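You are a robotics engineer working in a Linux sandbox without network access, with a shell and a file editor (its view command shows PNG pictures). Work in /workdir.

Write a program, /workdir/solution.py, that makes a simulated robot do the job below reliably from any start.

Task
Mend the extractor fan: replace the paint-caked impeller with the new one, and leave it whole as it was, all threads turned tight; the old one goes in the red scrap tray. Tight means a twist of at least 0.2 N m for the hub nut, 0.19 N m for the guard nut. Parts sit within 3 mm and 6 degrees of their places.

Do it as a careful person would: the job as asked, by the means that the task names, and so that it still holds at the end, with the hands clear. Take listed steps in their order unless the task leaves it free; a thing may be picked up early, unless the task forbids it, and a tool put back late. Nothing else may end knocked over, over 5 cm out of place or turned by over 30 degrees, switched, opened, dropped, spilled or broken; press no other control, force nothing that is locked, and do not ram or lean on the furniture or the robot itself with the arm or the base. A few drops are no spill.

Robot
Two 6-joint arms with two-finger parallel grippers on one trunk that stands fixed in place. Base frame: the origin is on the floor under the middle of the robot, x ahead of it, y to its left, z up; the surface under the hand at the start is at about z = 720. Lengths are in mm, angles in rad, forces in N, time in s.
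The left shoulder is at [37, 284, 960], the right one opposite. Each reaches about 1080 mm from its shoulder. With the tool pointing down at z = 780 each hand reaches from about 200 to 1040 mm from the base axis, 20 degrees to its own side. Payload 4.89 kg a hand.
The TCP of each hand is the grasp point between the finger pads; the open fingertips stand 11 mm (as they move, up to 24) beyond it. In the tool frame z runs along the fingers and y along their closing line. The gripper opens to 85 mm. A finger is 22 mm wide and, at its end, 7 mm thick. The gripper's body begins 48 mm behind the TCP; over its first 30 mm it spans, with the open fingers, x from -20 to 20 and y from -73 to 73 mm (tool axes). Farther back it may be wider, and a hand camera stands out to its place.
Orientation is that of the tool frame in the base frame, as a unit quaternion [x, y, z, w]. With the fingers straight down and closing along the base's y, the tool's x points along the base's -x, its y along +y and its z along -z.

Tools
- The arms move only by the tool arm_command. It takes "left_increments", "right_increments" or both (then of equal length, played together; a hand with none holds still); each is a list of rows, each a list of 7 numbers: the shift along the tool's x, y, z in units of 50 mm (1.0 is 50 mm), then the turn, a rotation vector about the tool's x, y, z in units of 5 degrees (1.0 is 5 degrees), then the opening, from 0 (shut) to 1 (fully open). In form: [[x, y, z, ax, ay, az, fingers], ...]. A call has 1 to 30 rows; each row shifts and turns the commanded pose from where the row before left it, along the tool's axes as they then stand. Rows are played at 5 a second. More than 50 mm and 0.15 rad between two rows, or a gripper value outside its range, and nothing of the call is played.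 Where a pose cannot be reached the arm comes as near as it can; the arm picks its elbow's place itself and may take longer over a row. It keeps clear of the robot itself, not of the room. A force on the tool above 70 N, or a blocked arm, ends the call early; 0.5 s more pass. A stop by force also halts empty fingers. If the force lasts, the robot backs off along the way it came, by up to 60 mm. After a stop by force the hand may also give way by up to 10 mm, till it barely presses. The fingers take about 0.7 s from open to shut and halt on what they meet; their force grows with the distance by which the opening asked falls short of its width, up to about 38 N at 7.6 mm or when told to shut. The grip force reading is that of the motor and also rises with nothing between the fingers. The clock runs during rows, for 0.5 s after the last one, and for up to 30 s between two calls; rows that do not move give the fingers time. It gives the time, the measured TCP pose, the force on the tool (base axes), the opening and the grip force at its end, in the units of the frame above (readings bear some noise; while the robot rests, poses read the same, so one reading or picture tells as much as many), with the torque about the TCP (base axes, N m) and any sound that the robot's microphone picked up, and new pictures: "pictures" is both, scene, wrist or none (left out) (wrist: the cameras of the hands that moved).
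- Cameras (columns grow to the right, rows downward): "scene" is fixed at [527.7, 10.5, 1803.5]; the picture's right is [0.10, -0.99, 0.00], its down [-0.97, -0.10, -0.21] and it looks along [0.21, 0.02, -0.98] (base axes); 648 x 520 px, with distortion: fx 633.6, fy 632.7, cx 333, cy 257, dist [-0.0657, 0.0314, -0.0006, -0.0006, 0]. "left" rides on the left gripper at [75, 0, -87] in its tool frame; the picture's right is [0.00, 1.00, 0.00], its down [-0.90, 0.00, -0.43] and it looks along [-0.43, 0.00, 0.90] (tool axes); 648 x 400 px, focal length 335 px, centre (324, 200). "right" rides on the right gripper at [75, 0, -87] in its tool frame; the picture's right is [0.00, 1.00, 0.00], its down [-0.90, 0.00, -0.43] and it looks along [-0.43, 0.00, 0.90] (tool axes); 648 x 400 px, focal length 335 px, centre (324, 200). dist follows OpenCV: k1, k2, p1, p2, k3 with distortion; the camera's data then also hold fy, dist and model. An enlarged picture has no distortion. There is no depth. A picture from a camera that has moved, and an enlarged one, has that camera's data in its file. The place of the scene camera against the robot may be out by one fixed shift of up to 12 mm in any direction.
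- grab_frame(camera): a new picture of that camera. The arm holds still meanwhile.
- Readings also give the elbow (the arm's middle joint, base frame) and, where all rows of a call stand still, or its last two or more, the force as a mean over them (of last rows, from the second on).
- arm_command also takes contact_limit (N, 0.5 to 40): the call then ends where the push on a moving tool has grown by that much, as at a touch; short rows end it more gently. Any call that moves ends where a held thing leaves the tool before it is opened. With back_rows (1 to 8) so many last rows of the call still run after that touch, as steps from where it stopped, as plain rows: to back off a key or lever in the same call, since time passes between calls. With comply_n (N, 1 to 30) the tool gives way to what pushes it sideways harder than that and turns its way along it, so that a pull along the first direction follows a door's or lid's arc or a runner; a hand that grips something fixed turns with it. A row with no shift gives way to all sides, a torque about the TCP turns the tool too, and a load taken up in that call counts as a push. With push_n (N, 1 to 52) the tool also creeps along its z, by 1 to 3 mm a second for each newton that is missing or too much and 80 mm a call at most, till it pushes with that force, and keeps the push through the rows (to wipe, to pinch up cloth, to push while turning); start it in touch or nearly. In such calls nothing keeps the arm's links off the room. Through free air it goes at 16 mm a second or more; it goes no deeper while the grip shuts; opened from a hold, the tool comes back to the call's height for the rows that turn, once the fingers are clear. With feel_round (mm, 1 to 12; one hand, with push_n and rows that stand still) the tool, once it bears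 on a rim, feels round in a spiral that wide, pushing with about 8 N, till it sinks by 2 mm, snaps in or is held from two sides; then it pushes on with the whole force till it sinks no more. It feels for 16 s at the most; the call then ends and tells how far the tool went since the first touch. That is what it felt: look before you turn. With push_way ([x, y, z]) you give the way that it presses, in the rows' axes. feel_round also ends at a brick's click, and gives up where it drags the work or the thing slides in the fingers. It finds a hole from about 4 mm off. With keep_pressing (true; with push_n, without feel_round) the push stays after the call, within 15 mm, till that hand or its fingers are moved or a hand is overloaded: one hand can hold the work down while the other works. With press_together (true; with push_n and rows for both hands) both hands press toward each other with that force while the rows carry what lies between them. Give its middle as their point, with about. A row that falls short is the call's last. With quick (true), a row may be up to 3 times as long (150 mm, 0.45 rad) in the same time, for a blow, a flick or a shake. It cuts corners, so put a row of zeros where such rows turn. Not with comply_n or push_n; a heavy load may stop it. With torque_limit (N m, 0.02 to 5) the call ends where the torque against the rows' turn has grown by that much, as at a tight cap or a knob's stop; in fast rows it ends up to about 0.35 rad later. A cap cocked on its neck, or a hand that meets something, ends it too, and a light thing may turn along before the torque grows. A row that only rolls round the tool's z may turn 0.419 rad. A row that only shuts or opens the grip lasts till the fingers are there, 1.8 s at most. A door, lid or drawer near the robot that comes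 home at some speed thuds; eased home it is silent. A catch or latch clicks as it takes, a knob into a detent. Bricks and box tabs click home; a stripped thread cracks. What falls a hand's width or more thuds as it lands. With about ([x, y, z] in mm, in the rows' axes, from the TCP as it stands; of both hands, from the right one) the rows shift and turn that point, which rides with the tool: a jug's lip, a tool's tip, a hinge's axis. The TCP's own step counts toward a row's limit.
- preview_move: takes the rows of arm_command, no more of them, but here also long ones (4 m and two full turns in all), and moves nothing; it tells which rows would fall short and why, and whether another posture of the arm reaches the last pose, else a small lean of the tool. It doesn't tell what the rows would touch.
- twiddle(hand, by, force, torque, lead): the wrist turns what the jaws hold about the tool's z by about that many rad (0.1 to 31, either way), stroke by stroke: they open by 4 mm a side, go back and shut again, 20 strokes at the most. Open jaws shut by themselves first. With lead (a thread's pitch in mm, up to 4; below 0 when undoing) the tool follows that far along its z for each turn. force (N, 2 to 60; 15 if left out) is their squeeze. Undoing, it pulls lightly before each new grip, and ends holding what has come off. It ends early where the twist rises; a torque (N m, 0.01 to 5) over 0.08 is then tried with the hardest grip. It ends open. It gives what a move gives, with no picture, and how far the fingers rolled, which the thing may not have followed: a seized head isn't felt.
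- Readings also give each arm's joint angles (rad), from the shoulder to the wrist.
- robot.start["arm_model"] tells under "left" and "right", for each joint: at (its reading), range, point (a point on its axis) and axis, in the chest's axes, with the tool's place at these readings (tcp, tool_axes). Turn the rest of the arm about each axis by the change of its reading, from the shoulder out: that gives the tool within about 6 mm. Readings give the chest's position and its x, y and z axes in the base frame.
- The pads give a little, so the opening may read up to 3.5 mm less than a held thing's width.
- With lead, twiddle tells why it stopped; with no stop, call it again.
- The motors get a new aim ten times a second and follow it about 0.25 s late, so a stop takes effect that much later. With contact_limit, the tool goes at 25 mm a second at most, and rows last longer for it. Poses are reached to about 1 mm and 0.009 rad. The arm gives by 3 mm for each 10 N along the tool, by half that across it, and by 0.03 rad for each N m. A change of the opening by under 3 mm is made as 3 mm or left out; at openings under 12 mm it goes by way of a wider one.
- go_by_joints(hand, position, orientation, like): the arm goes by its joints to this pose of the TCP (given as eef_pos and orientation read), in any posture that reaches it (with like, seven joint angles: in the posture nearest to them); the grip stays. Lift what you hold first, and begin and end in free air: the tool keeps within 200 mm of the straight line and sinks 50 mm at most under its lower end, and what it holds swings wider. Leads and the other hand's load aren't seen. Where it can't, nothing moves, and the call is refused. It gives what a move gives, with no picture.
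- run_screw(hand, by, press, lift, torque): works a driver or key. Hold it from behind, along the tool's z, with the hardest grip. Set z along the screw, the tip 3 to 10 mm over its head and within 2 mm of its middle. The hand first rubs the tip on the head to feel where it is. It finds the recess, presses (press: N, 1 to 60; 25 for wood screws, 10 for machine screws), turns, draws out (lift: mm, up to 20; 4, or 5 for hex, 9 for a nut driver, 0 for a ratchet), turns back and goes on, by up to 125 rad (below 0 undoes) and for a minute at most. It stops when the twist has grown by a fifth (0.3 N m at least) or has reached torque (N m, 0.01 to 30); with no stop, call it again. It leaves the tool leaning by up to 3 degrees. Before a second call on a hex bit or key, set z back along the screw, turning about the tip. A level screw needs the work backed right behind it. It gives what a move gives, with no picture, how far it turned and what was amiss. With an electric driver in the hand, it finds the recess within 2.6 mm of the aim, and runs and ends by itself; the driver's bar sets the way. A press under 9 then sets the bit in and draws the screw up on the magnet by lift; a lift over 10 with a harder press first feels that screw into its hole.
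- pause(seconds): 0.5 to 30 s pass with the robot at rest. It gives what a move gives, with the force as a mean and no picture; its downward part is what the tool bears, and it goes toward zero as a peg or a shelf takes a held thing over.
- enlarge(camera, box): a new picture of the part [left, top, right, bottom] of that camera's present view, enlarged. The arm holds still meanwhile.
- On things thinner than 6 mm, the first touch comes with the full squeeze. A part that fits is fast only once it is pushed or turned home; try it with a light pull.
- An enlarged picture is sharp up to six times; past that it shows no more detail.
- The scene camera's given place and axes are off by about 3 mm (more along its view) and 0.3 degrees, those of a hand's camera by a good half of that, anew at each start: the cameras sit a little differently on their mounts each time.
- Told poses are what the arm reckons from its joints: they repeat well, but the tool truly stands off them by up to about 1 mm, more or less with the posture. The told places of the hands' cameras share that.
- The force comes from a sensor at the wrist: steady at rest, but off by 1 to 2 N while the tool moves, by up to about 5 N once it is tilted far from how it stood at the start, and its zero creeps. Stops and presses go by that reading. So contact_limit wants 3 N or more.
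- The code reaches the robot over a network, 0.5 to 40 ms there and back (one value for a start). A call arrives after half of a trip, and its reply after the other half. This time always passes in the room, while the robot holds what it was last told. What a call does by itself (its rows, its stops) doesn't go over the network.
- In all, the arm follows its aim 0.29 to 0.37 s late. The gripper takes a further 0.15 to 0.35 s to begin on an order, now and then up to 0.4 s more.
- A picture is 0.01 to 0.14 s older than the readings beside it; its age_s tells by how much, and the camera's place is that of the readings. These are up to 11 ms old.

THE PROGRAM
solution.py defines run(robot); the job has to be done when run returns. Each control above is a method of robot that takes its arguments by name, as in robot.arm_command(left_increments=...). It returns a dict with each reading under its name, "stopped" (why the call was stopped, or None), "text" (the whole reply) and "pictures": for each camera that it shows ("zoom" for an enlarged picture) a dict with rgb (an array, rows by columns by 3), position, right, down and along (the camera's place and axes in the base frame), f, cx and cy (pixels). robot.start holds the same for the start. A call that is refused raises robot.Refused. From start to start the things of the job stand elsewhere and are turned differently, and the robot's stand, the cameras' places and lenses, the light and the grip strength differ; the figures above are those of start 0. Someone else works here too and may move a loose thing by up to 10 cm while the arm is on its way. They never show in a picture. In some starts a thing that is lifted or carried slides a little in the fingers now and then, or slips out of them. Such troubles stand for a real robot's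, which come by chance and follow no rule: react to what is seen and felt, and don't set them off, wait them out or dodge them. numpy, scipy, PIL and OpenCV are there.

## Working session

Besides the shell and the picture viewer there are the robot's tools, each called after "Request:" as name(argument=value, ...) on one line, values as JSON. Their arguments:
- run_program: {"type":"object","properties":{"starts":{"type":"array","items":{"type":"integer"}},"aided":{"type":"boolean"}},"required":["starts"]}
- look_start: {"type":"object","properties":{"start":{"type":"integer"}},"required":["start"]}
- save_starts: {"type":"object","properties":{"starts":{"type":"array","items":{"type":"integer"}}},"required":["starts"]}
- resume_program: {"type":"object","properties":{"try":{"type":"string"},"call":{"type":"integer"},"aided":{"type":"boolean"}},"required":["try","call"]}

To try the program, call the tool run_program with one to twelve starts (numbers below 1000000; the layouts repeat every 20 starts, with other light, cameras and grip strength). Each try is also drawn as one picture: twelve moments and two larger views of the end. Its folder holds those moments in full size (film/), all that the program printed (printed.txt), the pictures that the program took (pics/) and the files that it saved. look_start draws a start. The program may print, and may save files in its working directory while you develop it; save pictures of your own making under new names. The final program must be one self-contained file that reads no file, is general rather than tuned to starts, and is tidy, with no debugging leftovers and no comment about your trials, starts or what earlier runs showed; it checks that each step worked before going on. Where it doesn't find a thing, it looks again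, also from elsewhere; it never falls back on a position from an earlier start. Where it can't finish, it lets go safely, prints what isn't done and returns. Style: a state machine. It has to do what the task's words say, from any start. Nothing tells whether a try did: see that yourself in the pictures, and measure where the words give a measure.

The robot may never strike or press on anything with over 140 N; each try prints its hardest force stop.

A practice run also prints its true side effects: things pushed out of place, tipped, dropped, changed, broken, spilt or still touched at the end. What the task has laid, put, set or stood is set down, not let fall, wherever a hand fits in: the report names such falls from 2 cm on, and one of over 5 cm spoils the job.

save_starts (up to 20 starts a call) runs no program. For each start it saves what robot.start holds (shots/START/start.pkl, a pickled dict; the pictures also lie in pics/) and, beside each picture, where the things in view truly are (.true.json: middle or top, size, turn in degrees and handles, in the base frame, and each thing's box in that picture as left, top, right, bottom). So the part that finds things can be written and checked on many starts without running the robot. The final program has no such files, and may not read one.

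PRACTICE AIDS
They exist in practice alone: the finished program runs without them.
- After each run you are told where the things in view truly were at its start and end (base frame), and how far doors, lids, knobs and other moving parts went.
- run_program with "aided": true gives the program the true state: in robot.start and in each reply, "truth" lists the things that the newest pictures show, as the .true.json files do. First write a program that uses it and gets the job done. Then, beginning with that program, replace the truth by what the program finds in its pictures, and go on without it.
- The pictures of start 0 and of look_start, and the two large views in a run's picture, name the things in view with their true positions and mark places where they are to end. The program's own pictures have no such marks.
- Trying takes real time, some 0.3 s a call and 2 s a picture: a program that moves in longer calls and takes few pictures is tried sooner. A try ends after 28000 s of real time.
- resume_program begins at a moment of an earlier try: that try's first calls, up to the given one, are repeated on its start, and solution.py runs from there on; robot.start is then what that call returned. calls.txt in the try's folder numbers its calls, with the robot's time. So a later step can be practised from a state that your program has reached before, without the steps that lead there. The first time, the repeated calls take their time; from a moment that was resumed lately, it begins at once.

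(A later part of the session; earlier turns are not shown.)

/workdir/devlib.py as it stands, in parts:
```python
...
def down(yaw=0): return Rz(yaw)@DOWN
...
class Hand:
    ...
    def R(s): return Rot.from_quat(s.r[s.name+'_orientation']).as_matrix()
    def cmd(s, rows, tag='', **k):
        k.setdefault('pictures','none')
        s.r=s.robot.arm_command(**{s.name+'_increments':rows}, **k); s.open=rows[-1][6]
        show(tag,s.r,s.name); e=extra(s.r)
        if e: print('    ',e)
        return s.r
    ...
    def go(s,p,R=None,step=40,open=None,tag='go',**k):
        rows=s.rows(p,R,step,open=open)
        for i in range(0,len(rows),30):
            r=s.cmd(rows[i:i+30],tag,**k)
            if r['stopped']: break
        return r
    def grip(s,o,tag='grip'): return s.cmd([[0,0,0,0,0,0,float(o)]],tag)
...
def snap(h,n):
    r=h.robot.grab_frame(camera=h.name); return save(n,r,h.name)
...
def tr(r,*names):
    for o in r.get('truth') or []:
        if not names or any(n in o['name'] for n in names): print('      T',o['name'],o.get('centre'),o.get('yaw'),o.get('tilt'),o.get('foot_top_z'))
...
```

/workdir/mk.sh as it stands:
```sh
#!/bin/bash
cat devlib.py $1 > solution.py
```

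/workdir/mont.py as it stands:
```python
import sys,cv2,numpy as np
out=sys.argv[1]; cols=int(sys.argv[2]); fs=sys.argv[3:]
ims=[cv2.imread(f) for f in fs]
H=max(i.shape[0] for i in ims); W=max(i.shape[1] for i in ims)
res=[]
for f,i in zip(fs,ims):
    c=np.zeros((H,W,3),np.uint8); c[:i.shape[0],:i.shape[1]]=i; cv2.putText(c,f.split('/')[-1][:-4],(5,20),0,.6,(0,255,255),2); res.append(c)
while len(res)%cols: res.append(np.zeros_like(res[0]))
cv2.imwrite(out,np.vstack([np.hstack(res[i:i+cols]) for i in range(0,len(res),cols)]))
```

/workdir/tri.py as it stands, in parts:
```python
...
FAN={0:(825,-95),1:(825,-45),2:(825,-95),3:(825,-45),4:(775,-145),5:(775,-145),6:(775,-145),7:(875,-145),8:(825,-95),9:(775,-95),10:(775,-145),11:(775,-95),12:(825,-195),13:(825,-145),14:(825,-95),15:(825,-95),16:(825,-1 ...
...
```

```bash
cd /workdir/runs/008_start4; python3 ../../mont.py ../../my/a.png 3 a0.png b2.png a1.png a2.png c1.png c2.png d1.png d2.png d3.png; grep -v "^      T [^p]" printed.txt | cut -c1-190 | head -32
```

```text
go t=535.7/76 p [774.0, -145.5, 868.8] rv [  0.     0.   157.27] F [0.3, 0.3, -0.5] T [-0.03, 0.03, 0.0] gap 26.1 gf 41.1 j6 -2.555 stop 
go t=540.4/82 p [776.0, -144.4, 871.3] rv [-0.11  0.    0.34] F [-0.2, 0.0, -0.1] T [0.01, -0.05, -0.02] gap 26.1 gf 40.7 j6 0.188 stop 
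a0 [199, 176, 448, 330] 2.60 times; it has an f, cx and cy of its own
go t=542.0/85 p [650.4, -145.3, 872.0] rv [ 0.    0.   -0.23] F [0.0, 0.5, 0.0] T [-0.04, -0.02, -0.01] gap 26.1 gf 40.5 j6 0.232 stop 
go t=543.7/88 p [649.9, -144.6, 767.3] rv [ 0.    0.11 -0.23] F [-0.5, 0.3, 0.2] T [-0.04, -0.1, 0.02] gap 26.1 gf 40.9 j6 0.234 stop 
go t=545.5/90 p [649.5, -144.6, 758.9] rv [ 0.    0.11 -0.23] F [-0.3, 0.2, 1.6] T [0.0, -0.11, 0.03] gap 26.1 gf 40.9 j6 0.234 stop stopped in row 7 (right hand): the force on the tool chan
grip t=546.8/90 p [649.5, -144.6, 758.8] rv [ 0.    0.11 -0.23] F [-0.3, 0.2, 1.0] T [-0.02, -0.08, 0.02] gap 42.9 gf 0.1 j6 0.234 stop 
go t=548.1/91 p [649.2, -144.7, 878.5] rv [ 0.    0.11 -0.23] F [-0.5, -0.3, -0.2] T [0.07, -0.08, -0.02] gap 42.9 gf 0.0 j6 0.234 stop 
      T paint-caked impeller [775.0, -149.0, 768.0] -90.0 0 [756.0, 780.0]
go t=549.4/92 p [763.7, -144.3, 874.3] rv [-0.11  0.34  0.34] F [-0.8, 0.1, 0.1] T [0.0, -0.14, 0.01] gap 42.9 gf 0.0 j6 0.19 stop 
b1 [147, 92, 498, 309] 1.84 times; it has an f, cx and cy of its own
b2 [255, 158, 390, 242] 4.76 times; it has an f, cx and cy of its own
go t=551.1/94 p [775.3, -144.4, 849.8] rv [ 0.11 -0.34 -0.23] F [-0.7, -0.2, 0.4] T [0.03, -0.12, 0.0] gap 46.8 gf 0.1 j6 0.195 stop 
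go t=552.2/95 p [775.0, -145.3, 803.2] rv [ 0.11 -0.11  0.23] F [-0.1, 0.0, 0.6] T [0.0, -0.05, -0.01] gap 46.8 gf 0.2 j6 0.187 stop 
go t=554.8/97 p [774.8, -145.6, 790.2] rv [ 0.11 -0.11  0.23] F [-0.8, 0.3, 1.5] T [-0.07, -0.2, 0.02] gap 46.8 gf 0.2 j6 0.187 stop stopped in row 10 (right hand): the force on the tool cha
      T paint-caked impeller [775.0, -149.0, 768.0] -90.0 0 [756.0, 780.0]
go t=555.7/99 p [774.8, -145.4, 791.5] rv [ 0.11 -0.11  0.23] F [-0.8, 0.4, 0.6] T [-0.02, -0.14, 0.0] gap 46.8 gf 0.1 j6 0.187 stop 
grip t=557.7/102 p [774.8, -145.4, 791.7] rv [ 0.11 -0.11  0.23] F [-0.7, 0.0, 0.4] T [0.02, -0.14, 0.0] gap 38.1 gf 40.2 j6 0.187 stop 
      T paint-caked impeller [775.0, -149.0, 768.0] -90.0 0 [756.0, 780.0]
go t=561.6/106 p [775.3, -144.9, 870.3] rv [-0.11  0.46 -0.23] F [-0.2, 0.1, -1.0] T [0.0, -0.06, -0.01] gap 38.1 gf 40.4 j6 0.197 stop 
      T paint-caked impeller [775.0, -149.0, 846.0] -91.0 0 [834.0, 859.0]
go t=563.6/108 p [655.0, 24.9, 869.5] rv [ 0.   -0.11  0.11] F [-0.3, -0.1, -0.2] T [0.04, -0.08, -0.02] gap 38.1 gf 40.4 j6 0.459 stop 
go t=565.9/110 p [555.0, 24.6, 899.1] rv [ -0.12 -60.16  -0.12] F [-1.0, 0.6, -0.6] T [-0.02, -0.07, -0.05] gap 38.1 gf 40.2 j6 0.433 stop 
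go t=568.2/114 p [654.5, 25.4, 870.7] rv [0.   0.11 0.23] F [-0.9, 0.3, -0.7] T [-0.03, -0.14, 0.0] gap 38.1 gf 40.3 j6 0.457 stop 
go t=569.1/114 p [654.4, 25.3, 870.3] rv [0.   0.   0.23] F [-0.8, 0.3, -0.3] T [-0.03, -0.14, 0.02] gap 38.1 gf 40.1 j6 0.457 stop 
go t=570.6/116 p [655.4, 24.5, 779.2] rv [ 0.    0.   -0.34] F [-0.3, 0.4, 0.1] T [-0.03, -0.08, 0.01] gap 38.1 gf 40.8 j6 0.464 stop 
go t=573.1/118 p [655.8, 25.8, 763.9] rv [ 0.11  0.   -0.23] F [-1.4, 0.6, 2.8] T [0.01, -0.08, 0.0] gap 38.1 gf 40.5 j6 0.464 stop 
grip t=574.4/119 p [655.8, 25.9, 762.9] rv [ 0.11  0.   -0.23] F [-0.6, 0.4, 0.4] T [-0.04, -0.1, 0.0] gap 50.7 gf 0.0 j6 0.464 stop 
go t=575.7/120 p [655.8, 25.5, 882.8] rv [ 0.11 -0.11 -0.34] F [-0.8, 0.5, -0.1] T [-0.07, -0.12, -0.02] gap 50.7 gf 0.0 j6 0.464 stop 
      T paint-caked impeller [656.0, 22.0, 740.0] -90.0 0 [728.0, 752.0]
go t=577.6/121 p [763.9, -144.6, 874.1] rv [-0.11  0.11  0.23] F [-0.4, 0.8, 0.2] T [-0.11, -0.07, 0.0] gap 50.7 gf 0.1 j6 0.19 stop 
c1 [245, 145, 401, 241] 4.15 times; it has an f, cx and cy of its own
```

View /workdir/my/a.png

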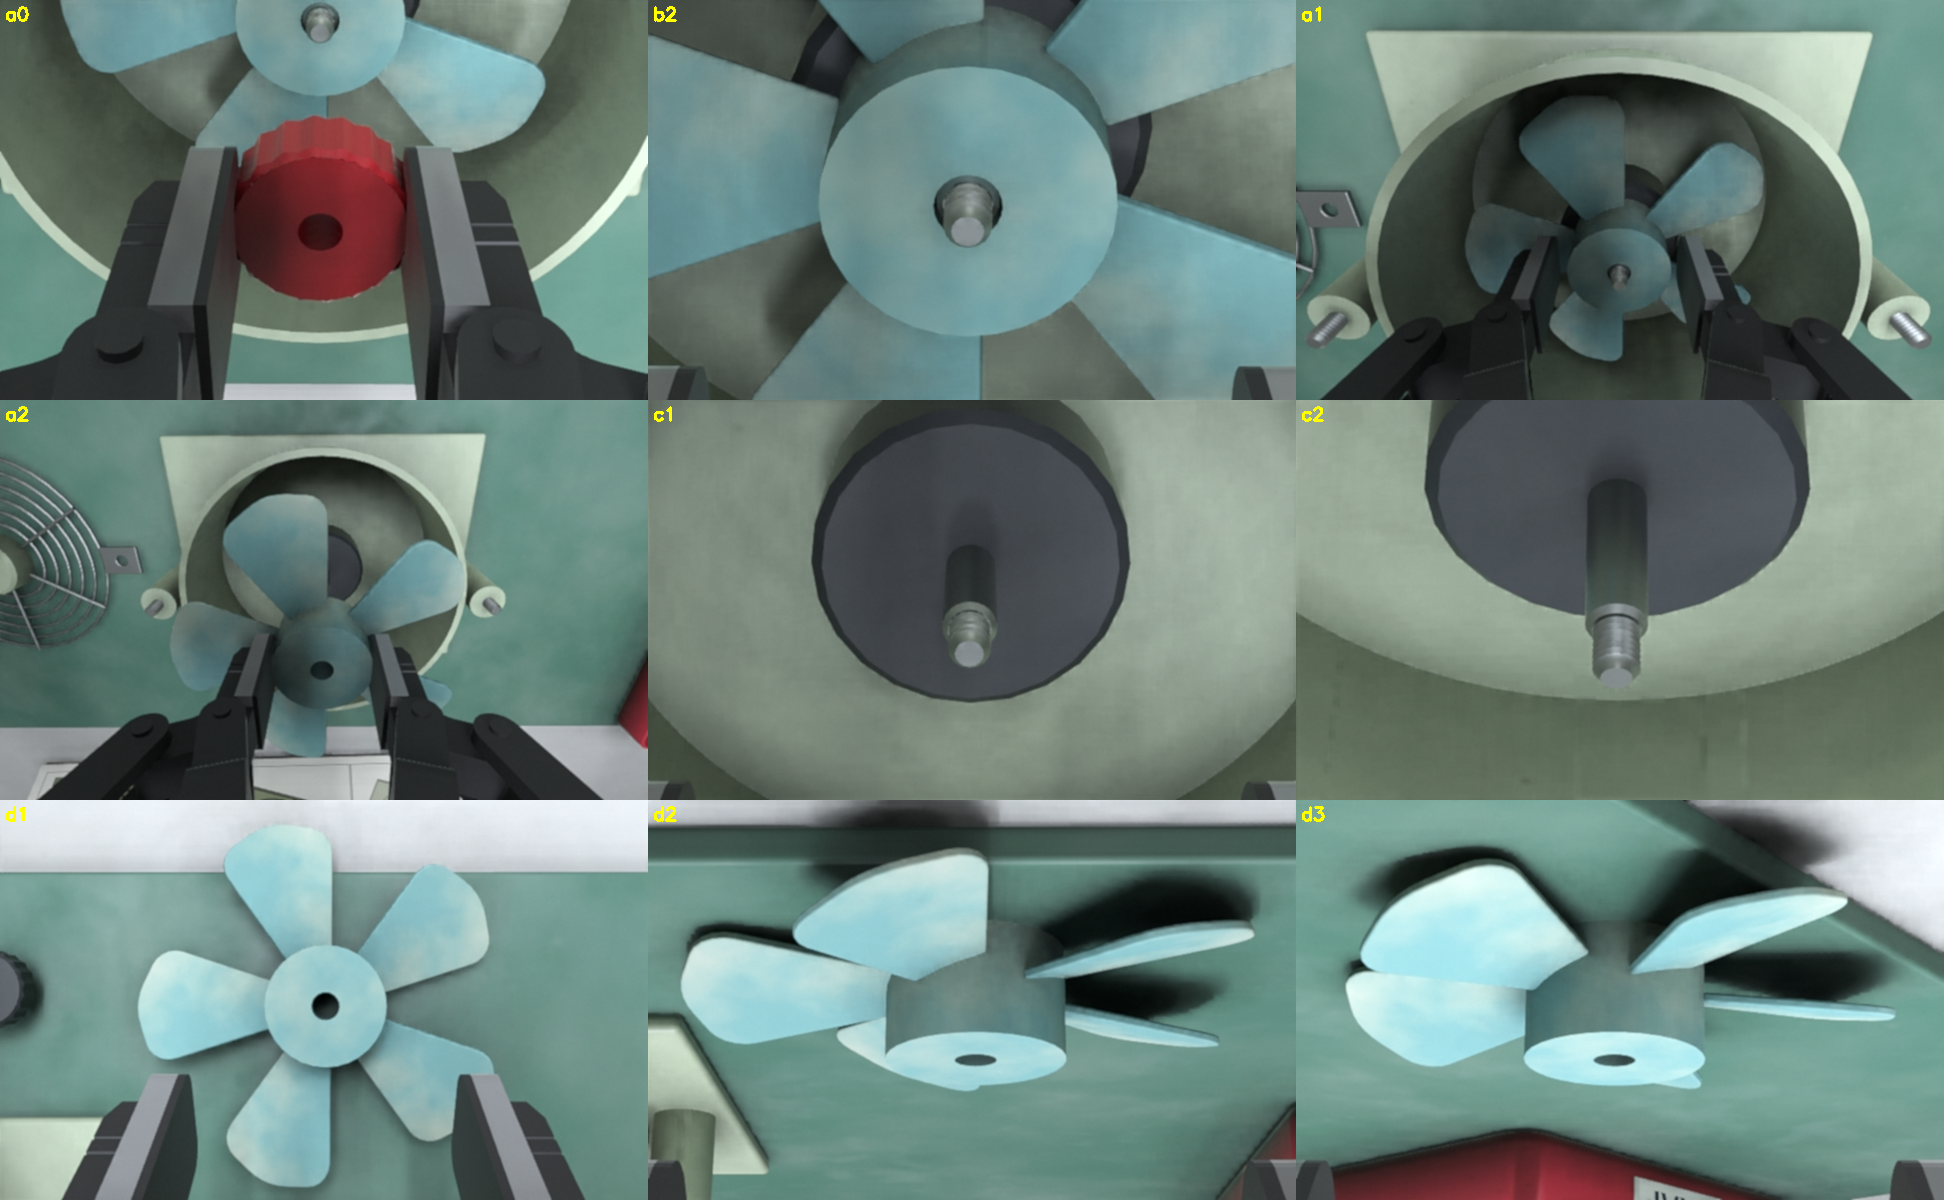

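```bash
cd /workdir; cat > kin.py <<'EOF'
import numpy as np
from scipy.spatial.transform import Rotation as Rot
from tri import FAN
DOWN=np.diag([-1.,1,-1]); Z=np.array([0,0,1.])
def Rz(a): return Rot.from_euler('z',a,degrees=True).as_matrix()
def Ry(a): return Rot.from_euler('y',a,degrees=True).as_matrix()
def Rx(a): return Rot.from_euler('x',a,degrees=True).as_matrix()
def links(side,p,R):
    s=1 if side=='left' else -1
    B=np.array([60,420.*s,960]); z=R[:,2]
    w3=p-142*z                     # wrist 2/3 crossing
    d=w3-B; r=np.hypot(*d[:2]); az=np.arctan2(d[1],d[0])+s*np.arcsin(134/r)
    f=np.array([np.cos(az),np.sin(az),0]); n=s*np.array([-np.sin(az),np.cos(az),0])  # outward
    return None
EOF
python3 - <<'EOF'
import pickle,numpy as np
s=pickle.load(open('/workdir/shots/0/start.pkl','rb'))
m=s['arm_model']['left']
P=np.array(m['point']);A=np.array(m['axis'])
for i in range(7): print(P[i],A[i])
print(m['tcp'])
n=A[1]
print([(P[i]-P[0])@n for i in range(7)])
EOF
```

```text
[ 60. 420.   0.] [ 0.  0. -1.]
[ 37.4 283.9   0. ] [0.1635 0.9865 0.    ]
[ 37.4 283.9   0. ] [0. 0. 0.]
[143.8 399.  416.2] [0.1635 0.9865 0.    ]
[503.2 339.4 271.4] [-0.1635 -0.9865  0.    ]
[482.4 214.1 271.4] [ 9.865e-01 -1.635e-01  6.000e-04]
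[581.1 197.7 171.5] [-5.e-04  7.e-04  1.e+00]
[581.2, 197.6, 29.5]
[np.float64(0.0), np.float64(-137.95775000000003), np.float64(-137.95775000000003), np.float64(-7.015199999999999), np.float64(-7.048700000000025), np.float64(-134.05795), np.float64(-134.09910000000002)]
```

```bash
cd /workdir; cat > kin.py <<'EOF'
import numpy as np
from scipy.spatial.transform import Rotation as Rot
from tri import FAN
DOWN=np.diag([-1.,1,-1]); Z=np.array([0,0,1.])
def Rz(a): return Rot.from_euler('z',a,degrees=True).as_matrix()
def Ry(a): return Rot.from_euler('y',a,degrees=True).as_matrix()
def Rx(a): return Rot.from_euler('x',a,degrees=True).as_matrix()
def links(side,p,R):
    s=1 if side=='left' else -1
    p=np.array(p,float); B=np.array([60,420.*s,960]); z=R[:,2]
    w3=p-142*z
    d=w3-B; r=np.hypot(*d[:2]); az=np.arctan2(d[1],d[0])+s*np.arcsin(134/r)
    f=np.array([np.cos(az),np.sin(az),0]); n=-s*np.array([-np.sin(az),np.cos(az),0])  # inward
    a=np.cross(n,z); a/=np.linalg.norm(a)
    if a@f<0 and abs(a@f)>1e-6: a=-a
    w2=w3-100*a-100*(-z)*0
    # the joint-5 axis is square to the tool's z
    return B,f,n,w3,w2,a
def caps(side,p,R):
    s=1 if side=='left' else -1
    p=np.array(p,float); B=np.array([60,420.*s,960]); z=R[:,2]
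    w3=p-242*z
    d=w3-B; r=np.hypot(*d[:2]); az=np.arctan2(d[1],d[0])+s*np.arcsin(134/r)
    f=np.array([np.cos(az),np.sin(az),0]); n=-s*np.array([-np.sin(az),np.cos(az),0])
    a=np.cross(n,z); a/=np.linalg.norm(a)
    if a@f<0: a=-a
    w2=w3-100*a; w1=w2-127*n
    u,v=(w1-B)@f,(w1-B)[2]; L=np.hypot(u,v)
    if L>816.8: return None,L
    al=np.arccos((425**2+L*L-392**2)/(2*425*L)); th=np.arctan2(v,u)+al
    E=B+425*(np.cos(th)*f+np.sin(th)*Z)+7*n
    return {'elbow':(E+20*n,E+140*n,58),'fore':(E,w1,40),'w1':(w1-20*n,w1+120*n,44),'w2':(w2-15*a,w2+110*a,44),'w3':(w3-20*z,w3+100*z,44),'grip':(w3+100*z,p-60*z,60),'cam':(p+R@[75,0,-87],p+R@[40,0,-110],28)},L
def clear(side,p,R,fan):
    c,L=caps(side,p,R)
    if c is None: return None,L,None
    lo=np.array([fan[0]-141,fan[1]+507,1078]);hi=np.array([fan[0]+189,fan[1]+1000,1110])
    boxes=[(lo,hi),(lo+[30,100,0],hi+[0,0,110]),(np.array([fan[0]-10,fan[1]+595,0]),np.array([fan[0]+50,fan[1]+640,1100]))]
    best=(1e9,None)
    for k,(a,b,r) in c.items():
        P=a+(b-a)*np.linspace(0,1,30)[:,None]
        for lo,hi in boxes:
            d=np.linalg.norm(np.maximum(0,np.maximum(lo-P,P-hi)),axis=1).min()-r
            if d<best[0]: best=(d,k)
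    return round(best[0]),round(L),best[1]
NEW={0:(703,179),1:(708,250),2:(699,166),3:(647,290),4:(632,289),5:(630,143),6:(639,203),7:(685,230),8:(719,132),9:(589,271),10:(599,243),11:(614,248),12:(729,241),13:(689,272),14:(646,202),15:(702,300),16:(722,247),17:(695,90),18:(601,230),19:(672,168)}
if __name__=='__main__':
    print('hit',clear('left',[584.4,288.4,839.2],Ry(14.6)@DOWN,FAN[4]),caps('left',[584.4,288.4,839.2],Ry(14.6)@DOWN)[0]['fore'])
    print(caps('left',[581.2,197.8,989.5],DOWN)[0]['fore'])
    for name,R in [('vert',DOWN),('out20',Ry(-20)@DOWN),('out30',Ry(-30)@DOWN),('diag20',Rz(35)@Ry(-20)@DOWN),('diag30',Rz(35)@Ry(-30)@DOWN),('left20',Rx(20)@DOWN)]:
        print(name,R[:,2].round(2))
        for z in (768,810): print('  tray',z,[clear('left',[FAN[i][0]+78,FAN[i][1]+346,z],R,FAN[i])[0] for i in range(20)])
        for z in (764,810,860): print('  new',z,[clear('left',[*NEW[i],z],R,FAN[i])[0] for i in range(20)])
EOF
python3 kin.py
```

```text
hit (30, 507, 'w3') (array([ 242.35602666,  413.74790734, 1343.90257993]), array([ 548.10972086,  415.00201141, 1098.59235652]), 40)
(array([ 143.88263325,  399.00363012, 1376.16926399]), array([ 503.3085531 ,  339.44011614, 1231.5       ]), 40)
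vert [ 0.  0. -1.]
  tray 768 [-8, 3, -8, 3, -30, -30, -30, 21, -8, -15, -30, -15, -11, -15, -8, -8, -15, -11, -30, -30]
  tray 810 [-16, -14, -16, -14, -30, -30, -30, -17, -16, -16, -30, -16, -40, -28, -16, -16, -28, -40, -30, -30]
  new 764 [72, 71, 80, 114, 46, 67, 59, 106, 94, 113, 90, 88, 41, 60, 102, 67, 46, 55, 94, 41]
  new 810 [51, 50, 60, 99, 29, 44, 34, 94, 77, 99, 80, 69, 8, 46, 86, 44, 15, 28, 76, 8]
  new 860 [47, 46, 57, 96, 29, 41, 29, 92, 74, 97, 78, 66, 1, 46, 83, 40, 9, 24, 74, 1]
out20 [ 0.34  0.   -0.94]
  tray 768 [31, 39, 31, 39, 12, 12, 12, 40, 31, 20, 12, 20, 23, 26, 31, 31, 26, 23, 12, 12]
  tray 810 [6, 15, 6, 15, -11, -11, -11, 9, 6, -1, -11, -1, -6, -1, 6, 6, -1, -6, -11, -11]
  new 764 [146, 153, 151, 177, 90, 146, 146, 155, 150, 158, 138, 163, 64, 96, 186, 105, 99, 129, 146, 119]
  new 810 [121, 128, 127, 164, 67, 120, 121, 141, 126, 144, 122, 149, 42, 75, 166, 86, 83, 101, 130, 89]
  new 860 [106, 113, 112, 150, 61, 105, 105, 125, 111, 129, 108, 137, 33, 69, 154, 81, 77, 83, 117, 69]
out30 [ 0.5   0.   -0.87]
  tray 768 [62, 69, 62, 69, 43, 43, 43, 70, 62, 49, 43, 49, 53, 56, 62, 62, 56, 53, 43, 43]
  tray 810 [38, 46, 38, 46, 22, 22, 22, 41, 38, 30, 22, 30, 27, 32, 38, 38, 32, 27, 22, 22]
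  new 764 [188, 196, 192, 204, 124, 185, 173, 188, 188, 190, 170, 190, 96, 128, 228, 133, 126, 171, 177, 155]
  new 810 [161, 169, 165, 190, 102, 160, 156, 170, 161, 173, 153, 174, 68, 106, 205, 112, 103, 141, 160, 131]
  new 860 [139, 148, 144, 164, 80, 139, 137, 142, 139, 146, 126, 150, 54, 87, 188, 96, 93, 118, 133, 106]
diag20 [ 0.28  0.2  -0.94]
  tray 768 [43, 54, 43, 54, 22, 22, 22, 48, 43, 34, 22, 34, 26, 34, 43, 43, 34, 26, 22, 22]
  tray 810 [29, 40, 29, 40, 12, 12, 12, 26, 29, 25, 12, 25, 7, 17, 29, 29, 17, 7, 12, 12]
  new 764 [146, 148, 153, 186, 115, 139, 125, 173, 163, 178, 160, 156, 99, 126, 174, 135, 109, 126, 155, 110]
  new 810 [124, 125, 132, 167, 97, 116, 99, 154, 143, 159, 139, 135, 73, 109, 155, 109, 80, 102, 134, 82]
  new 860 [112, 112, 121, 156, 78, 105, 85, 141, 133, 147, 125, 123, 54, 89, 145, 95, 62, 89, 123, 66]
diag30 [ 0.41  0.29 -0.87]
  tray 768 [74, 84, 74, 84, 51, 51, 51, 79, 74, 62, 51, 62, 56, 64, 74, 74, 64, 56, 51, 51]
  tray 810 [58, 69, 58, 69, 39, 39, 39, 57, 58, 51, 39, 51, 38, 47, 58, 58, 47, 38, 39, 39]
  new 764 [186, 188, 193, 222, 154, 177, 163, 208, 201, 212, 193, 193, 136, 164, 212, 171, 146, 166, 189, 150]
  new 810 [162, 163, 170, 201, 134, 153, 135, 185, 179, 190, 169, 169, 107, 142, 190, 144, 115, 140, 165, 121]
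  new 860 [145, 145, 154, 185, 100, 137, 115, 164, 164, 169, 148, 151, 81, 110, 176, 123, 91, 123, 148, 100]
left20 [ 0.    0.34 -0.94]
  tray 768 [50, 62, 50, 62, 27, 27, 27, None, 50, 43, 27, 43, 36, 39, 50, 50, 39, 36, 27, 27]
  tray 810 [45, 53, 45, 53, 27, 27, 27, None, 45, 42, 27, 42, 21, 31, 45, 45, 31, 21, 27, 27]
  new 764 [126, 118, 136, 128, 71, 111, 74, 104, 162, 111, 88, 99, 40, 65, 130, 68, 50, 107, 87, 87]
  new 810 [110, 101, 122, 111, 44, 95, 51, 86, 150, 93, 67, 80, -1, 37, 116, 41, 16, 92, 66, 67]
  new 860 [107, 97, 119, 107, 37, 93, 46, 82, 148, 88, 62, 76, -18, 29, 113, 32, 5, 89, 62, 63]
```

```bash
cd /workdir; cat > e7.py <<'EOF'
def run(robot):
    l=Hand(robot,'left')
    l.grip(0)
    # -x face, tool pointing forward-left-down a little
    R=Ry(np.radians(-80))@down()
    l.go([500,330,1060],Ry(np.radians(-40))@down()); l.go([540,420,1095],R)
    l.go([660,420,1095],R,step=5,contact_limit=3); snap(l,'a1')
    l.go([560,420,1095],R)
    l.go([560,420,1020],R); snap(l,'a2')
    l.go([650,400,1020],R,step=10,contact_limit=3)
    l.go([650,400,1100],R,step=4,contact_limit=3); snap(l,'a3')
    l.go([650,400,1020],R)
    l.go([560,300,1020],R); 
    R=Rz(np.radians(50))@R
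    l.go([560,300,1095],R); l.go([690,300,1095],R,step=10,contact_limit=3)
    l.go([690,400,1095],R,step=5,contact_limit=3); snap(l,'a4')
    l.go([690,300,1095],R)
EOF
./mk.sh e7.py
```

```text
(no output)
```

Request:
run_program(starts=[4], aided=true)

```text
start 4: the program ran to its end; ended at 33 s after 18 calls; force stops 0; side effects: none; picture: runs/009_start4/film.png
truly, at the start (base frame, mm): new impeller middle [632.0, 289.0, 740.0], turned -125.0 degrees; fan guard middle [775.0, -145.0, 811.0], turned -90.0 degrees; hub nut middle [775.0, -145.0, 788.0], turned -90.0 degrees; guard nut middle [775.0, -59.0, 813.0], turned -90.0 degrees; guard nut middle [775.0, -231.0, 813.0], turned -90.0 degrees; paint-caked impeller middle [775.0, -148.0, 768.0], turned -90.0 degrees; fan scrap top [853.0, 201.0, 732.0], turned -90.0 degrees; fan housing middle [775.0, -145.0, 770.0], turned -90.0 degrees; extractor fan board middle [775.0, -145.0, 724.0], turned -90.0 degrees
truly, at the end (base frame, mm): fan guard middle [775.0, -145.0, 811.0], turned -90.0 degrees; hub nut middle [775.0, -145.0, 788.0], turned -90.0 degrees; guard nut middle [775.0, -59.0, 813.0], turned -90.0 degrees; guard nut middle [775.0, -231.0, 813.0], turned -90.0 degrees; paint-caked impeller middle [775.0, -148.0, 768.0], turned -90.0 degrees; fan scrap top [853.0, 201.0, 732.0], turned -90.0 degrees; fan housing middle [775.0, -145.0, 770.0], turned -90.0 degrees; red scrap tray middle [853.0, 201.0, 743.0], turned -90.0 degrees; extractor fan board middle [775.0, -145.0, 724.0], turned -90.0 degrees
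grip t=1.7/1 p [520.3, 208.7, 1077.8] rv [0. 0. 0.] F [0.2, -0.1, -0.1] T [0.02, 0.02, 0.0] gap 0.0 gf 31.4 j6 0.162 stop 
go t=3.4/2 p [500.0, 330.2, 1059.7] rv [  0.12 -39.99   0.12] F [0.7, 0.8, 0.4] T [-0.02, 0.09, -0.02] gap 0.0 gf 30.2 j6 -0.12 stop 
go t=5.4/3 p [540.7, 419.7, 1094.9] rv [ -0.12 -79.86   0.  ] F [-1.2, 1.0, 0.1] T [0.07, -0.01, -0.09] gap 0.0 gf 31.1 j6 -0.115 stop 
go t=8.8/6 p [599.5, 419.8, 1095.5] rv [ -0.25 -79.86   0.12] F [-2.1, 1.1, 0.7] T [0.08, 0.11, -0.08] gap 0.0 gf 31.0 j6 -0.084 stop stopped in row 14 (left hand): the force on the tool changed by as muc
go t=9.8/7 p [560.7, 420.1, 1095.0] rv [ -0.12 -80.51  -0.12] F [-1.3, 1.4, -0.2] T [0.09, -0.04, -0.15] gap 0.0 gf 30.6 j6 -0.099 stop 
go t=10.8/8 p [558.7, 420.7, 1020.0] rv [  0.12 -79.77  -0.37] F [-1.7, 0.9, 0.7] T [0.06, 0.08, -0.04] gap 0.0 gf 30.8 j6 -0.112 stop 
go t=15.3/11 p [650.3, 400.0, 1019.7] rv [  0.   -79.93   0.12] F [-1.6, 1.1, 0.9] T [0.07, 0.1, -0.1] gap 0.0 gf 31.0 j6 -0.059 stop 
go t=18.5/13 p [650.0, 399.9, 1061.0] rv [  0.12 -80.1    0.  ] F [-1.5, 1.5, -1.2] T [0.08, -0.07, -0.14] gap 0.0 gf 30.1 j6 -0.059 stop stopped in row 13 (left hand): the force on the tool changed by as muc
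go t=19.6/14 p [649.7, 399.7, 1020.0] rv [  0.   -80.02   0.12] F [-1.5, 0.7, 1.1] T [0.09, 0.14, -0.04] gap 0.0 gf 31.6 j6 -0.059 stop 
go t=21.1/15 p [560.4, 300.7, 1020.7] rv [  0.12 -80.02   0.12] F [-1.1, 1.3, 0.7] T [0.09, 0.08, -0.14] gap 0.0 gf 30.7 j6 -0.009 stop 
go t=23.2/17 p [560.4, 299.8, 1094.0] rv [ 34.64 -74.28  41.29] F [-2.4, 0.1, 1.2] T [0.0, 0.06, -0.22] gap 0.0 gf 30.6 j6 0.559 stop 
go t=29.1/20 p [689.8, 299.7, 1095.0] rv [ 34.55 -74.6   41.46] F [-3.1, 0.9, 2.0] T [-0.13, 0.11, -0.34] gap 0.0 gf 30.9 j6 0.419 stop 
go t=32.1/22 p [689.1, 347.7, 1094.9] rv [ 34.39 -74.66  41.29] F [-2.4, -1.7, 0.8] T [-0.02, 0.04, -0.27] gap 0.0 gf 30.5 j6 0.337 stop stopped in row 12 (left hand): the force on the tool changed by as muc
go t=33.3/23 p [690.2, 300.4, 1094.8] rv [ 35.32 -74.48  41.46] F [-3.2, 0.6, 2.3] T [-0.16, 0.17, -0.34] gap 0.0 gf 30.8 j6 0.414 stop
```

```bash
cd /workdir; cat >> devlib.py <<'EOF'
def fine(h,p,R=None):
    for i in range(3):
        if i and np.linalg.norm(h.p-p)<0.3: break
        h.go(p,R,tag='fine')
EOF
cat > e8.py <<'EOF'
def run(robot):
    C=np.array([775.,-145,0])
    h=Hand(robot,'right')
    P=np.array([656,25.6,0])
    h.go(P+800*Z,down(),open=.55); fine(h,P+764*Z,down()); h.grip(0)
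    h.go(P+860*Z); h.go(C+860*Z,down()); fine(h,C+[1.2,0,830],down()); tr(h.r,'caked')
    h.go(C+[1.2,0,786],step=2,contact_limit=6); tr(h.r,'caked')
    h.cmd([[0,0,0,0,0,0,0]]*10,'feel',push_n=10,feel_round=4); tr(h.r,'caked')
    h.grip(.55); tr(h.r,'caked'); h.go(C+870*Z,down())
    P=C+[-125,0,0]
    h.go(P+870*Z,down(),open=.45); h.go(P+775*Z); fine(h,P+757*Z,down()); h.grip(0)
    h.go(P+860*Z); h.go(C+860*Z,down()); h.go(C+860*Z,down(np.radians(155)));fine(h,C+[1.2,0,822],down(np.radians(155))); tr(h.r,'hub')
    h.go(C+[1.2,0,808],step=1,contact_limit=4); tr(h.r,'hub')
    h.cmd([[0,0,0,0,0,0,0]]*5,'feel',push_n=6,feel_round=3); tr(h.r,'hub')
    for k in range(10):
        if k: h.grip(0)
        n=14; a=4.5
        r=h.cmd([[0,0,1.0*22.5/360/50,0,0,a,0]]*n,'turn',torque_limit=0.1,**(dict(push_n=5) if k==0 else {})); tr(h.r,'hub nut')
        if r['stopped']: break
        if k==0:
            h.cmd([[0,0,-2/50,0,0,0,0]],'pull'); h.cmd([[0,0,2/50,0,0,0,0]],'unpull')
        h.cmd([[0,0,0,0,0,0,.45]]+[[0,0,0,0,0,-a,.45]]*n,'back')
    print(r['text'])
    for i in range(6):
        h.cmd([[0,0,0,0,0,.4,0]]*2+[[0]*7]*2,'tighten'); tr(h.r,'hub nut')
EOF
./mk.sh e8.py; tail -1 runs/008_start4/calls.txt
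```

```text
121 588.6 s enlarge
```

Request:
resume_program(try="008_start4", call=120, aided=true)

```text
start 4: the program ran to its end; ended at 709 s after 55 calls; force stops 0; side effects: fan spinner is still touched; picture: runs/010_start4/film.png
truly, at the start (base frame, mm): new impeller middle [632.0, 289.0, 740.0], turned -125.0 degrees; fan guard middle [775.0, -145.0, 811.0], turned -90.0 degrees; hub nut middle [775.0, -145.0, 788.0], turned -90.0 degrees; guard nut middle [775.0, -59.0, 813.0], turned -90.0 degrees; guard nut middle [775.0, -231.0, 813.0], turned -90.0 degrees; paint-caked impeller middle [775.0, -148.0, 768.0], turned -90.0 degrees; fan scrap top [853.0, 201.0, 732.0], turned -90.0 degrees; fan housing middle [775.0, -145.0, 770.0], turned -90.0 degrees; extractor fan board middle [775.0, -145.0, 724.0], turned -90.0 degrees
truly, at the end (base frame, mm): new impeller middle [632.0, 289.0, 740.0], turned -125.0 degrees; fan guard middle [775.0, -376.0, 737.0], turned -90.0 degrees; hub nut middle [775.0, -145.0, 788.0], turned 115.0 degrees; guard nut middle [651.0, -85.0, 736.0], turned -91.0 degrees; guard nut middle [650.0, -205.0, 736.0], turned -90.0 degrees; paint-caked impeller middle [775.0, -149.0, 768.0], turned -105.0 degrees; fan scrap top [853.0, 201.0, 732.0], turned -90.0 degrees; fan housing middle [775.0, -145.0, 770.0], turned -90.0 degrees; extractor fan board middle [775.0, -145.0, 724.0], turned -90.0 degrees; leaflet middle [1082.0, -218.0, 853.0], turned -88.0 degrees; red scrap tray middle [853.0, 201.0, 743.0], turned -90.0 degrees
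[ -0.16  -0.48 154.93] F [0.0, 0.6, 0.2] T [0.02, -0.09, 0.0] gap 25.5 gf 40.5 j6 -2.513 stop 
turn t=699.6/157 p [775.1, -144.8, 803.7] rv [-0.12 -0.24 69.06] F [-1.2, 0.6, 0.4] T [0.08, -0.15, 0.02] gap 25.5 gf 40.7 j6 -1.014 stop stopped in row 6 (right hand): the torque grew by the amount asked; th
      T hub nut [775.0, -145.0, 788.0] 137.0 0 [780.0, 796.0]
clock: 699.6
left_eef_pos: [520.3, 209.0, 1077.8]
left_orientation: [0.0, 1.0, 0.0, 0.0]
left_contact_force: [-0.8, 0.0, -0.2]
left_wrist_torque: [-0.01, -0.13, -0.01]
left_finger_gap: 85.2
left_grasp_force: 0.0
left_joint angles: [0.162, 0.005, 0.0, 1.733, 1.738, 1.571, 0.162]
left_elbow: [61.1, 413.0, 1385.0]
right_eef_pos: [775.1, -144.8, 803.7]
right_orientation: [-0.567, 0.824, -0.001, 0.002]
right_contact_force: [-1.2, 0.6, 0.4]
right_wrist_torque: [0.08, -0.15, 0.02]
right_finger_gap: 25.5
right_grasp_force: 40.7
right_joint angles: [0.192, 0.838, 0.0, 1.265, 2.107, 1.571, -1.014]
right_elbow: [368.9, -353.0, 1244.9]
right joints allow a turn about the tool's z of: [4.014, -1.92]
chest position: [0.0, 0.0, 960.0]
chest axes: [[1.0, 0.0, 0.0], [0.0, 1.0, 0.0], [0.0, 0.0, 1.0]]
stopped in row 6 (right hand): the torque grew by the amount asked; the commanded pose is now the measured one
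tighten t=701.1/159 p [775.1, -144.8, 803.7] rv [-0.12 -0.24 68.08] F [0.1, 0.3, -0.1] T [-0.06, -0.06, 0.03] gap 25.5 gf 40.2 j6 -0.997 stop 
      T hub nut [775.0, -145.0, 788.0] 136.0 0 [780.0, 796.0]
tighten t=702.6/161 p [775.1, -144.8, 803.7] rv [-0.12 -0.24 64.11] F [0.0, -0.1, 0.0] T [0.0, -0.04, 0.01] gap 25.5 gf 40.8 j6 -0.927 stop 
      T hub nut [775.0, -145.0, 788.0] 132.0 0 [780.0, 796.0]
tighten t=704.1/164 p [775.1, -144.8, 803.7] rv [-0.12 -0.24 59.9 ] F [-0.2, 0.0, 0.2] T [-0.03, -0.04, 0.02] gap 25.5 gf 40.7 j6 -0.853 stop 
      T hub nut [775.0, -145.0, 788.0] 127.0 0 [780.0, 796.0]
tighten t=705.6/166 p [775.1, -144.9, 803.7] rv [-0.12 -0.24 55.95] F [-0.4, 0.1, 0.3] T [-0.02, -0.09, 0.01] gap 25.5 gf 41.1 j6 -0.785 stop 
      T hub nut [775.0, -145.0, 788.0] 124.0 0 [780.0, 796.0]
tighten t=707.1/169 p [775.2, -144.9, 803.7] rv [-0.12 -0.12 51.95] F [-0.3, -0.2, -0.1] T [0.02, -0.08, 0.04] gap 25.5 gf 41.4 j6 -0.716 stop 
      T hub nut [775.0, -145.0, 788.0] 119.0 0 [780.0, 796.0]
tighten t=708.6/171 p [775.2, -144.9, 803.7] rv [-0.12 -0.24 47.9 ] F [-0.2, 0.1, 0.1] T [-0.03, -0.06, 0.04] gap 25.5 gf 40.9 j6 -0.644 stop 
      T hub nut [775.0, -145.0, 788.0] 115.0 0 [780.0, 796.0]
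```

```bash
cd /workdir; cut -c1-200 runs/010_start4/printed.txt | head -36
```

```text
go t=590.3/40 p [655.4, 25.9, 799.2] rv [-0.11 -0.11 -0.23] F [-0.7, 0.5, 0.4] T [-0.04, -0.11, 0.01] gap 46.8 gf 0.1 j6 0.466 stop 
fine t=591.2/40 p [656.6, 25.8, 764.1] rv [-0.11 -0.11  0.34] F [-0.3, 0.0, 0.4] T [0.0, -0.06, 0.0] gap 46.8 gf 0.0 j6 0.456 stop 
fine t=592.1/41 p [655.5, 25.4, 763.9] rv [ 0.34  0.11 -0.23] F [-0.4, 0.4, 0.3] T [-0.04, -0.09, 0.01] gap 46.8 gf 0.0 j6 0.463 stop 
fine t=593.0/41 p [656.5, 25.6, 763.9] rv [-0.11 -0.11  0.34] F [-0.7, -0.1, 0.6] T [0.04, -0.11, 0.02] gap 46.8 gf 0.0 j6 0.456 stop 
grip t=595.0/43 p [656.5, 25.7, 764.1] rv [-0.23  0.34  0.34] F [-0.2, 0.0, 0.7] T [0.05, -0.11, 0.01] gap 38.1 gf 40.1 j6 0.456 stop 
go t=596.3/44 p [655.3, 25.2, 859.6] rv [-0.11  0.23  0.34] F [-0.6, 0.2, -0.9] T [-0.03, -0.09, -0.01] gap 38.1 gf 39.4 j6 0.456 stop 
go t=598.2/45 p [774.4, -146.1, 860.9] rv [-0.11 -0.34 -0.11] F [-0.7, 0.4, 0.0] T [-0.05, -0.13, 0.02] gap 38.1 gf 40.0 j6 0.194 stop 
fine t=599.1/46 p [775.9, -144.1, 829.4] rv [ 0.11  0.46 -0.11] F [-0.5, 0.5, 0.0] T [-0.07, -0.11, 0.01] gap 38.1 gf 40.4 j6 0.194 stop 
fine t=600.0/47 p [776.5, -145.0, 830.5] rv [-0.23 -0.34 -0.23] F [-0.5, 0.3, -0.2] T [-0.03, -0.1, 0.0] gap 38.1 gf 40.2 j6 0.195 stop 
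fine t=600.9/47 p [776.5, -145.1, 830.3] rv [ 0.23 -0.11  0.34] F [-0.5, 0.3, -0.5] T [-0.03, -0.09, 0.0] gap 38.1 gf 39.8 j6 0.183 stop 
      T paint-caked impeller [776.0, -149.0, 806.0] -90.0 0 [794.0, 818.0]
go t=605.9/51 p [775.8, -145.1, 792.3] rv [ 0.23 -0.11  0.34] F [-0.3, 0.4, 1.1] T [-0.04, -0.1, 0.0] gap 38.1 gf 40.4 j6 0.183 stop stopped in row 22 (right hand): the force on the tool changed by as
      T paint-caked impeller [776.0, -149.0, 768.0] -90.0 0 [756.0, 780.0]
feel t=611.0/56 p [774.5, -145.4, 792.4] rv [ 0.46 -0.69  0.46] F [0.8, 1.0, 0.8] T [-0.02, -0.08, 0.01] gap 38.1 gf 39.7 j6 0.182 stop stopped in row 10 (right hand): it sank and bears again, or is h
     ['the right tool went since the first touch: [-1.3, -0.4, 0.1]']
      T paint-caked impeller [775.0, -149.0, 768.0] -90.0 0 [755.0, 781.0]
grip t=612.3/57 p [774.5, -145.4, 792.3] rv [ 0.46 -0.69  0.46] F [-0.4, 0.1, 0.3] T [-0.01, -0.08, 0.01] gap 46.8 gf 0.0 j6 0.182 stop 
      T paint-caked impeller [775.0, -149.0, 768.0] -90.0 0 [756.0, 780.0]
go t=613.4/58 p [774.4, -145.4, 869.5] rv [ 0.11 -0.11 -0.11] F [-0.3, 0.4, -0.1] T [-0.07, -0.04, -0.03] gap 46.8 gf 0.0 j6 0.192 stop 
go t=614.9/59 p [650.5, -145.4, 870.7] rv [ 0.11 -0.23 -0.11] F [0.2, 0.5, 0.1] T [-0.05, 0.01, -0.01] gap 38.7 gf 0.0 j6 0.23 stop 
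go t=616.2/59 p [649.4, -145.1, 774.8] rv [ 0.11  0.   -0.11] F [-0.2, 0.4, 0.8] T [-0.05, -0.05, 0.01] gap 38.7 gf 0.1 j6 0.23 stop 
fine t=617.1/60 p [650.1, -144.8, 756.4] rv [-0.34 -0.11  0.34] F [-0.1, -0.1, 0.2] T [0.03, -0.04, 0.01] gap 38.7 gf 0.0 j6 0.225 stop 
fine t=618.0/60 p [650.1, -144.7, 757.6] rv [ 0.11  0.11 -0.23] F [-0.6, 0.2, 0.2] T [-0.03, -0.09, 0.0] gap 38.7 gf 0.1 j6 0.232 stop 
fine t=618.9/61 p [650.3, -145.8, 756.9] rv [ 0.11  0.11 -0.23] F [-0.8, 0.4, -0.1] T [-0.06, -0.12, 0.0] gap 38.7 gf 0.0 j6 0.23 stop 
grip t=620.4/62 p [650.3, -145.8, 756.7] rv [0.11 0.11 0.34] F [-0.6, 0.2, 0.1] T [-0.03, -0.1, 0.0] gap 26.1 gf 41.2 j6 0.222 stop 
go t=621.7/63 p [648.7, -144.9, 859.7] rv [0.11 0.11 0.34] F [-0.8, 0.2, -0.4] T [-0.02, -0.14, -0.02] gap 26.1 gf 40.9 j6 0.223 stop 
go t=623.2/64 p [775.8, -144.9, 860.2] rv [-0.23 -0.23 -0.23] F [-0.8, 0.4, -0.5] T [-0.06, -0.15, 0.0] gap 26.1 gf 40.7 j6 0.195 stop 
go t=627.9/68 p [775.7, -144.6, 859.9] rv [  0.     0.   154.82] F [-0.7, 0.4, -0.4] T [-0.05, -0.15, -0.01] gap 26.1 gf 40.4 j6 -2.512 stop 
fine t=628.9/69 p [776.0, -145.9, 823.0] rv [  0.16   0.   155.04] F [-0.5, 0.5, 0.1] T [-0.04, -0.1, 0.02] gap 26.1 gf 41.0 j6 -2.517 stop 
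fine t=629.8/70 p [776.6, -144.3, 821.3] rv [  0.16   0.   155.29] F [-0.1, -0.1, -0.1] T [0.05, -0.06, 0.02] gap 26.1 gf 41.0 j6 -2.519 stop 
fine t=630.7/71 p [775.9, -145.7, 822.3] rv [  0.16   0.   154.82] F [-0.4, 0.4, -0.1] T [-0.03, -0.08, 0.0] gap 26.1 gf 41.5 j6 -2.512 stop 
      T hub nut [777.0, -146.0, 802.0] -48.0 0 [794.0, 810.0]
go t=632.9/73 p [775.7, -144.8, 815.8] rv [  0.16   0.   154.82] F [-0.7, 0.2, -0.5] T [-0.06, -0.05, 0.0] gap 26.1 gf 41.2 j6 -2.51 stop stopped in row 9 (right hand): the force on the tool changed b
      T hub nut [776.0, -145.0, 795.0] -48.0 0 [787.0, 803.0]
feel t=638.0/79 p [774.7, -145.2, 814.3] rv [ -0.48  -0.63 154.82] F [-0.1, 0.9, 0.6] T [-0.03, -0.07, 0.01] gap 26.1 gf 40.4 j6 -2.513 stop stopped in row 5 (right hand): it sank and bears again, or 
     ['the right tool went since the first touch: [-0.8, -0.6, 0.1]']
```

```bash
cd /workdir; cut -c1-200 runs/010_start4/printed.txt | sed -n 37,72p; tail -8 runs/010_start4/calls.txt; cat > e9.py <<'EOF'
def run(robot):
    h=Hand(robot,'right'); h.open=0
    for i in range(16):
        h.cmd([[0,0,0,0,0,.6,0]]*2+[[0]*7]*2,'tighten'); tr(h.r,'hub nut','caked')
        if abs(h.r['right_wrist_torque'][2])>1.2: break
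EOF
./mk.sh e9.py
```

```text
      T hub nut [775.0, -145.0, 794.0] -48.0 1 [786.0, 802.0]
turn t=641.9/87 p [775.5, -144.9, 813.4] rv [   0.49   -0.   -159.85] F [-2.3, 0.9, 5.3] T [-0.22, -0.08, 0.04] gap 26.1 gf 40.9 j6 2.983 stop 
      T hub nut [776.0, -145.0, 793.0] -2.0 0 [785.0, 801.0]
pull t=642.8/88 p [775.4, -144.9, 813.4] rv [   0.49   -0.   -160.08] F [-0.6, 0.1, 2.6] T [-0.03, -0.03, 0.0] gap 26.1 gf 40.4 j6 2.985 stop 
unpull t=643.7/89 p [775.4, -144.9, 813.4] rv [   0.49   -0.   -160.08] F [-1.8, 0.0, 6.2] T [-0.08, -0.02, -0.01] gap 26.1 gf 40.8 j6 2.985 stop 
back t=648.2/92 p [774.7, -145.3, 810.2] rv [ -0.16  -0.63 154.93] F [-0.1, 0.3, -0.5] T [-0.01, -0.04, 0.0] gap 38.1 gf 0.1 j6 -2.515 stop 
grip t=649.5/94 p [774.9, -145.0, 810.4] rv [ -0.32  -0.63 154.93] F [1.0, 1.5, -0.1] T [0.01, -0.06, -0.03] gap 25.5 gf 40.9 j6 -2.515 stop 
turn t=653.4/102 p [775.0, -144.9, 809.7] rv [   0.49    0.16 -159.96] F [0.7, 1.3, -0.1] T [-0.27, 0.04, 0.03] gap 25.5 gf 40.6 j6 2.983 stop 
      T hub nut [775.0, -145.0, 792.0] 43.0 0 [784.0, 800.0]
back t=657.5/105 p [774.9, -145.1, 809.5] rv [ -0.32  -0.63 154.93] F [-0.3, 0.1, -0.2] T [-0.03, -0.06, 0.0] gap 38.7 gf 0.1 j6 -2.513 stop 
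grip t=659.0/107 p [775.1, -144.9, 809.7] rv [ -0.48  -0.63 154.93] F [0.4, 0.7, 0.2] T [0.0, -0.08, -0.02] gap 25.5 gf 40.4 j6 -2.515 stop 
turn t=664.5/118 p [775.1, -145.1, 808.6] rv [   0.49    0.16 -160.19] F [-0.1, 0.1, 2.9] T [-0.13, 0.0, 0.03] gap 25.5 gf 40.7 j6 2.988 stop 
      T hub nut [775.0, -145.0, 791.0] 87.0 0 [783.0, 799.0]
back t=668.6/121 p [774.8, -145.3, 808.2] rv [ -0.16  -0.63 154.71] F [-0.5, -0.2, -0.2] T [0.04, -0.08, 0.01] gap 38.7 gf 0.1 j6 -2.512 stop 
grip t=669.9/122 p [774.8, -145.0, 808.2] rv [ -0.16  -0.63 154.82] F [0.1, 0.9, -0.2] T [0.05, -0.07, 0.0] gap 25.5 gf 41.2 j6 -2.512 stop 
turn t=673.4/128 p [774.9, -145.3, 807.2] rv [   0.33    0.16 -160.3 ] F [-0.5, 1.5, 2.9] T [-0.31, -0.01, 0.03] gap 25.5 gf 40.8 j6 2.988 stop 
      T hub nut [775.0, -145.0, 790.0] 132.0 0 [782.0, 798.0]
back t=677.7/131 p [774.7, -145.4, 806.7] rv [ -0.32  -0.95 154.82] F [-0.6, 0.0, -0.2] T [0.0, -0.08, 0.01] gap 38.7 gf 0.1 j6 -2.513 stop 
grip t=679.0/132 p [774.9, -145.2, 806.7] rv [ -0.16  -0.95 154.93] F [1.0, 2.3, -0.2] T [0.01, -0.05, 0.01] gap 25.5 gf 41.0 j6 -2.515 stop 
turn t=682.5/139 p [774.8, -145.2, 805.9] rv [   0.49   -0.   -160.08] F [0.6, 0.3, 1.9] T [-0.22, 0.01, 0.01] gap 25.5 gf 41.0 j6 2.985 stop 
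      T hub nut [775.0, -145.0, 790.0] 177.0 0 [782.0, 798.0]
back t=686.6/141 p [774.6, -145.1, 805.2] rv [  0.    -0.63 154.82] F [-0.5, 0.3, -0.1] T [-0.01, -0.09, 0.0] gap 38.7 gf 0.1 j6 -2.513 stop 
grip t=688.1/143 p [774.7, -145.0, 805.3] rv [ -0.48  -0.95 154.82] F [0.4, 1.3, -0.1] T [-0.01, -0.07, 0.0] gap 25.5 gf 41.1 j6 -2.513 stop 
turn t=692.4/150 p [774.7, -145.2, 804.1] rv [   0.49   -0.16 -160.08] F [-0.8, 1.1, 2.4] T [-0.23, -0.13, 0.03] gap 25.5 gf 40.9 j6 2.985 stop 
      T hub nut [775.0, -145.0, 789.0] -138.0 0 [781.0, 797.0]
back t=696.5/153 p [774.7, -145.2, 803.6] rv [ -0.16  -0.48 154.82] F [-0.3, -0.2, -0.1] T [0.03, -0.07, 0.0] gap 38.7 gf 0.0 j6 -2.513 stop 
grip t=698.0/154 p [774.7, -145.0, 803.8] rv [ -0.16  -0.48 154.93] F [0.0, 0.6, 0.2] T [0.02, -0.09, 0.0] gap 25.5 gf 40.5 j6 -2.513 stop 
turn t=699.6/157 p [775.1, -144.8, 803.7] rv [-0.12 -0.24 69.06] F [-1.2, 0.6, 0.4] T [0.08, -0.15, 0.02] gap 25.5 gf 40.7 j6 -1.014 stop stopped in row 6 (right hand): the torque grew by the amount a
      T hub nut [775.0, -145.0, 788.0] 137.0 0 [780.0, 796.0]
clock: 699.6
left_eef_pos: [520.3, 209.0, 1077.8]
left_orientation: [0.0, 1.0, 0.0, 0.0]
left_contact_force: [-0.8, 0.0, -0.2]
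left_wrist_torque: [-0.01, -0.13, -0.01]
left_finger_gap: 85.2
left_grasp_force: 0.0
168 698.0 s arm_command
169 699.6 s arm_command
170 701.1 s arm_command
171 702.6 s arm_command
172 704.1 s arm_command
173 705.6 s arm_command
174 707.1 s arm_command
175 708.6 s arm_command
```

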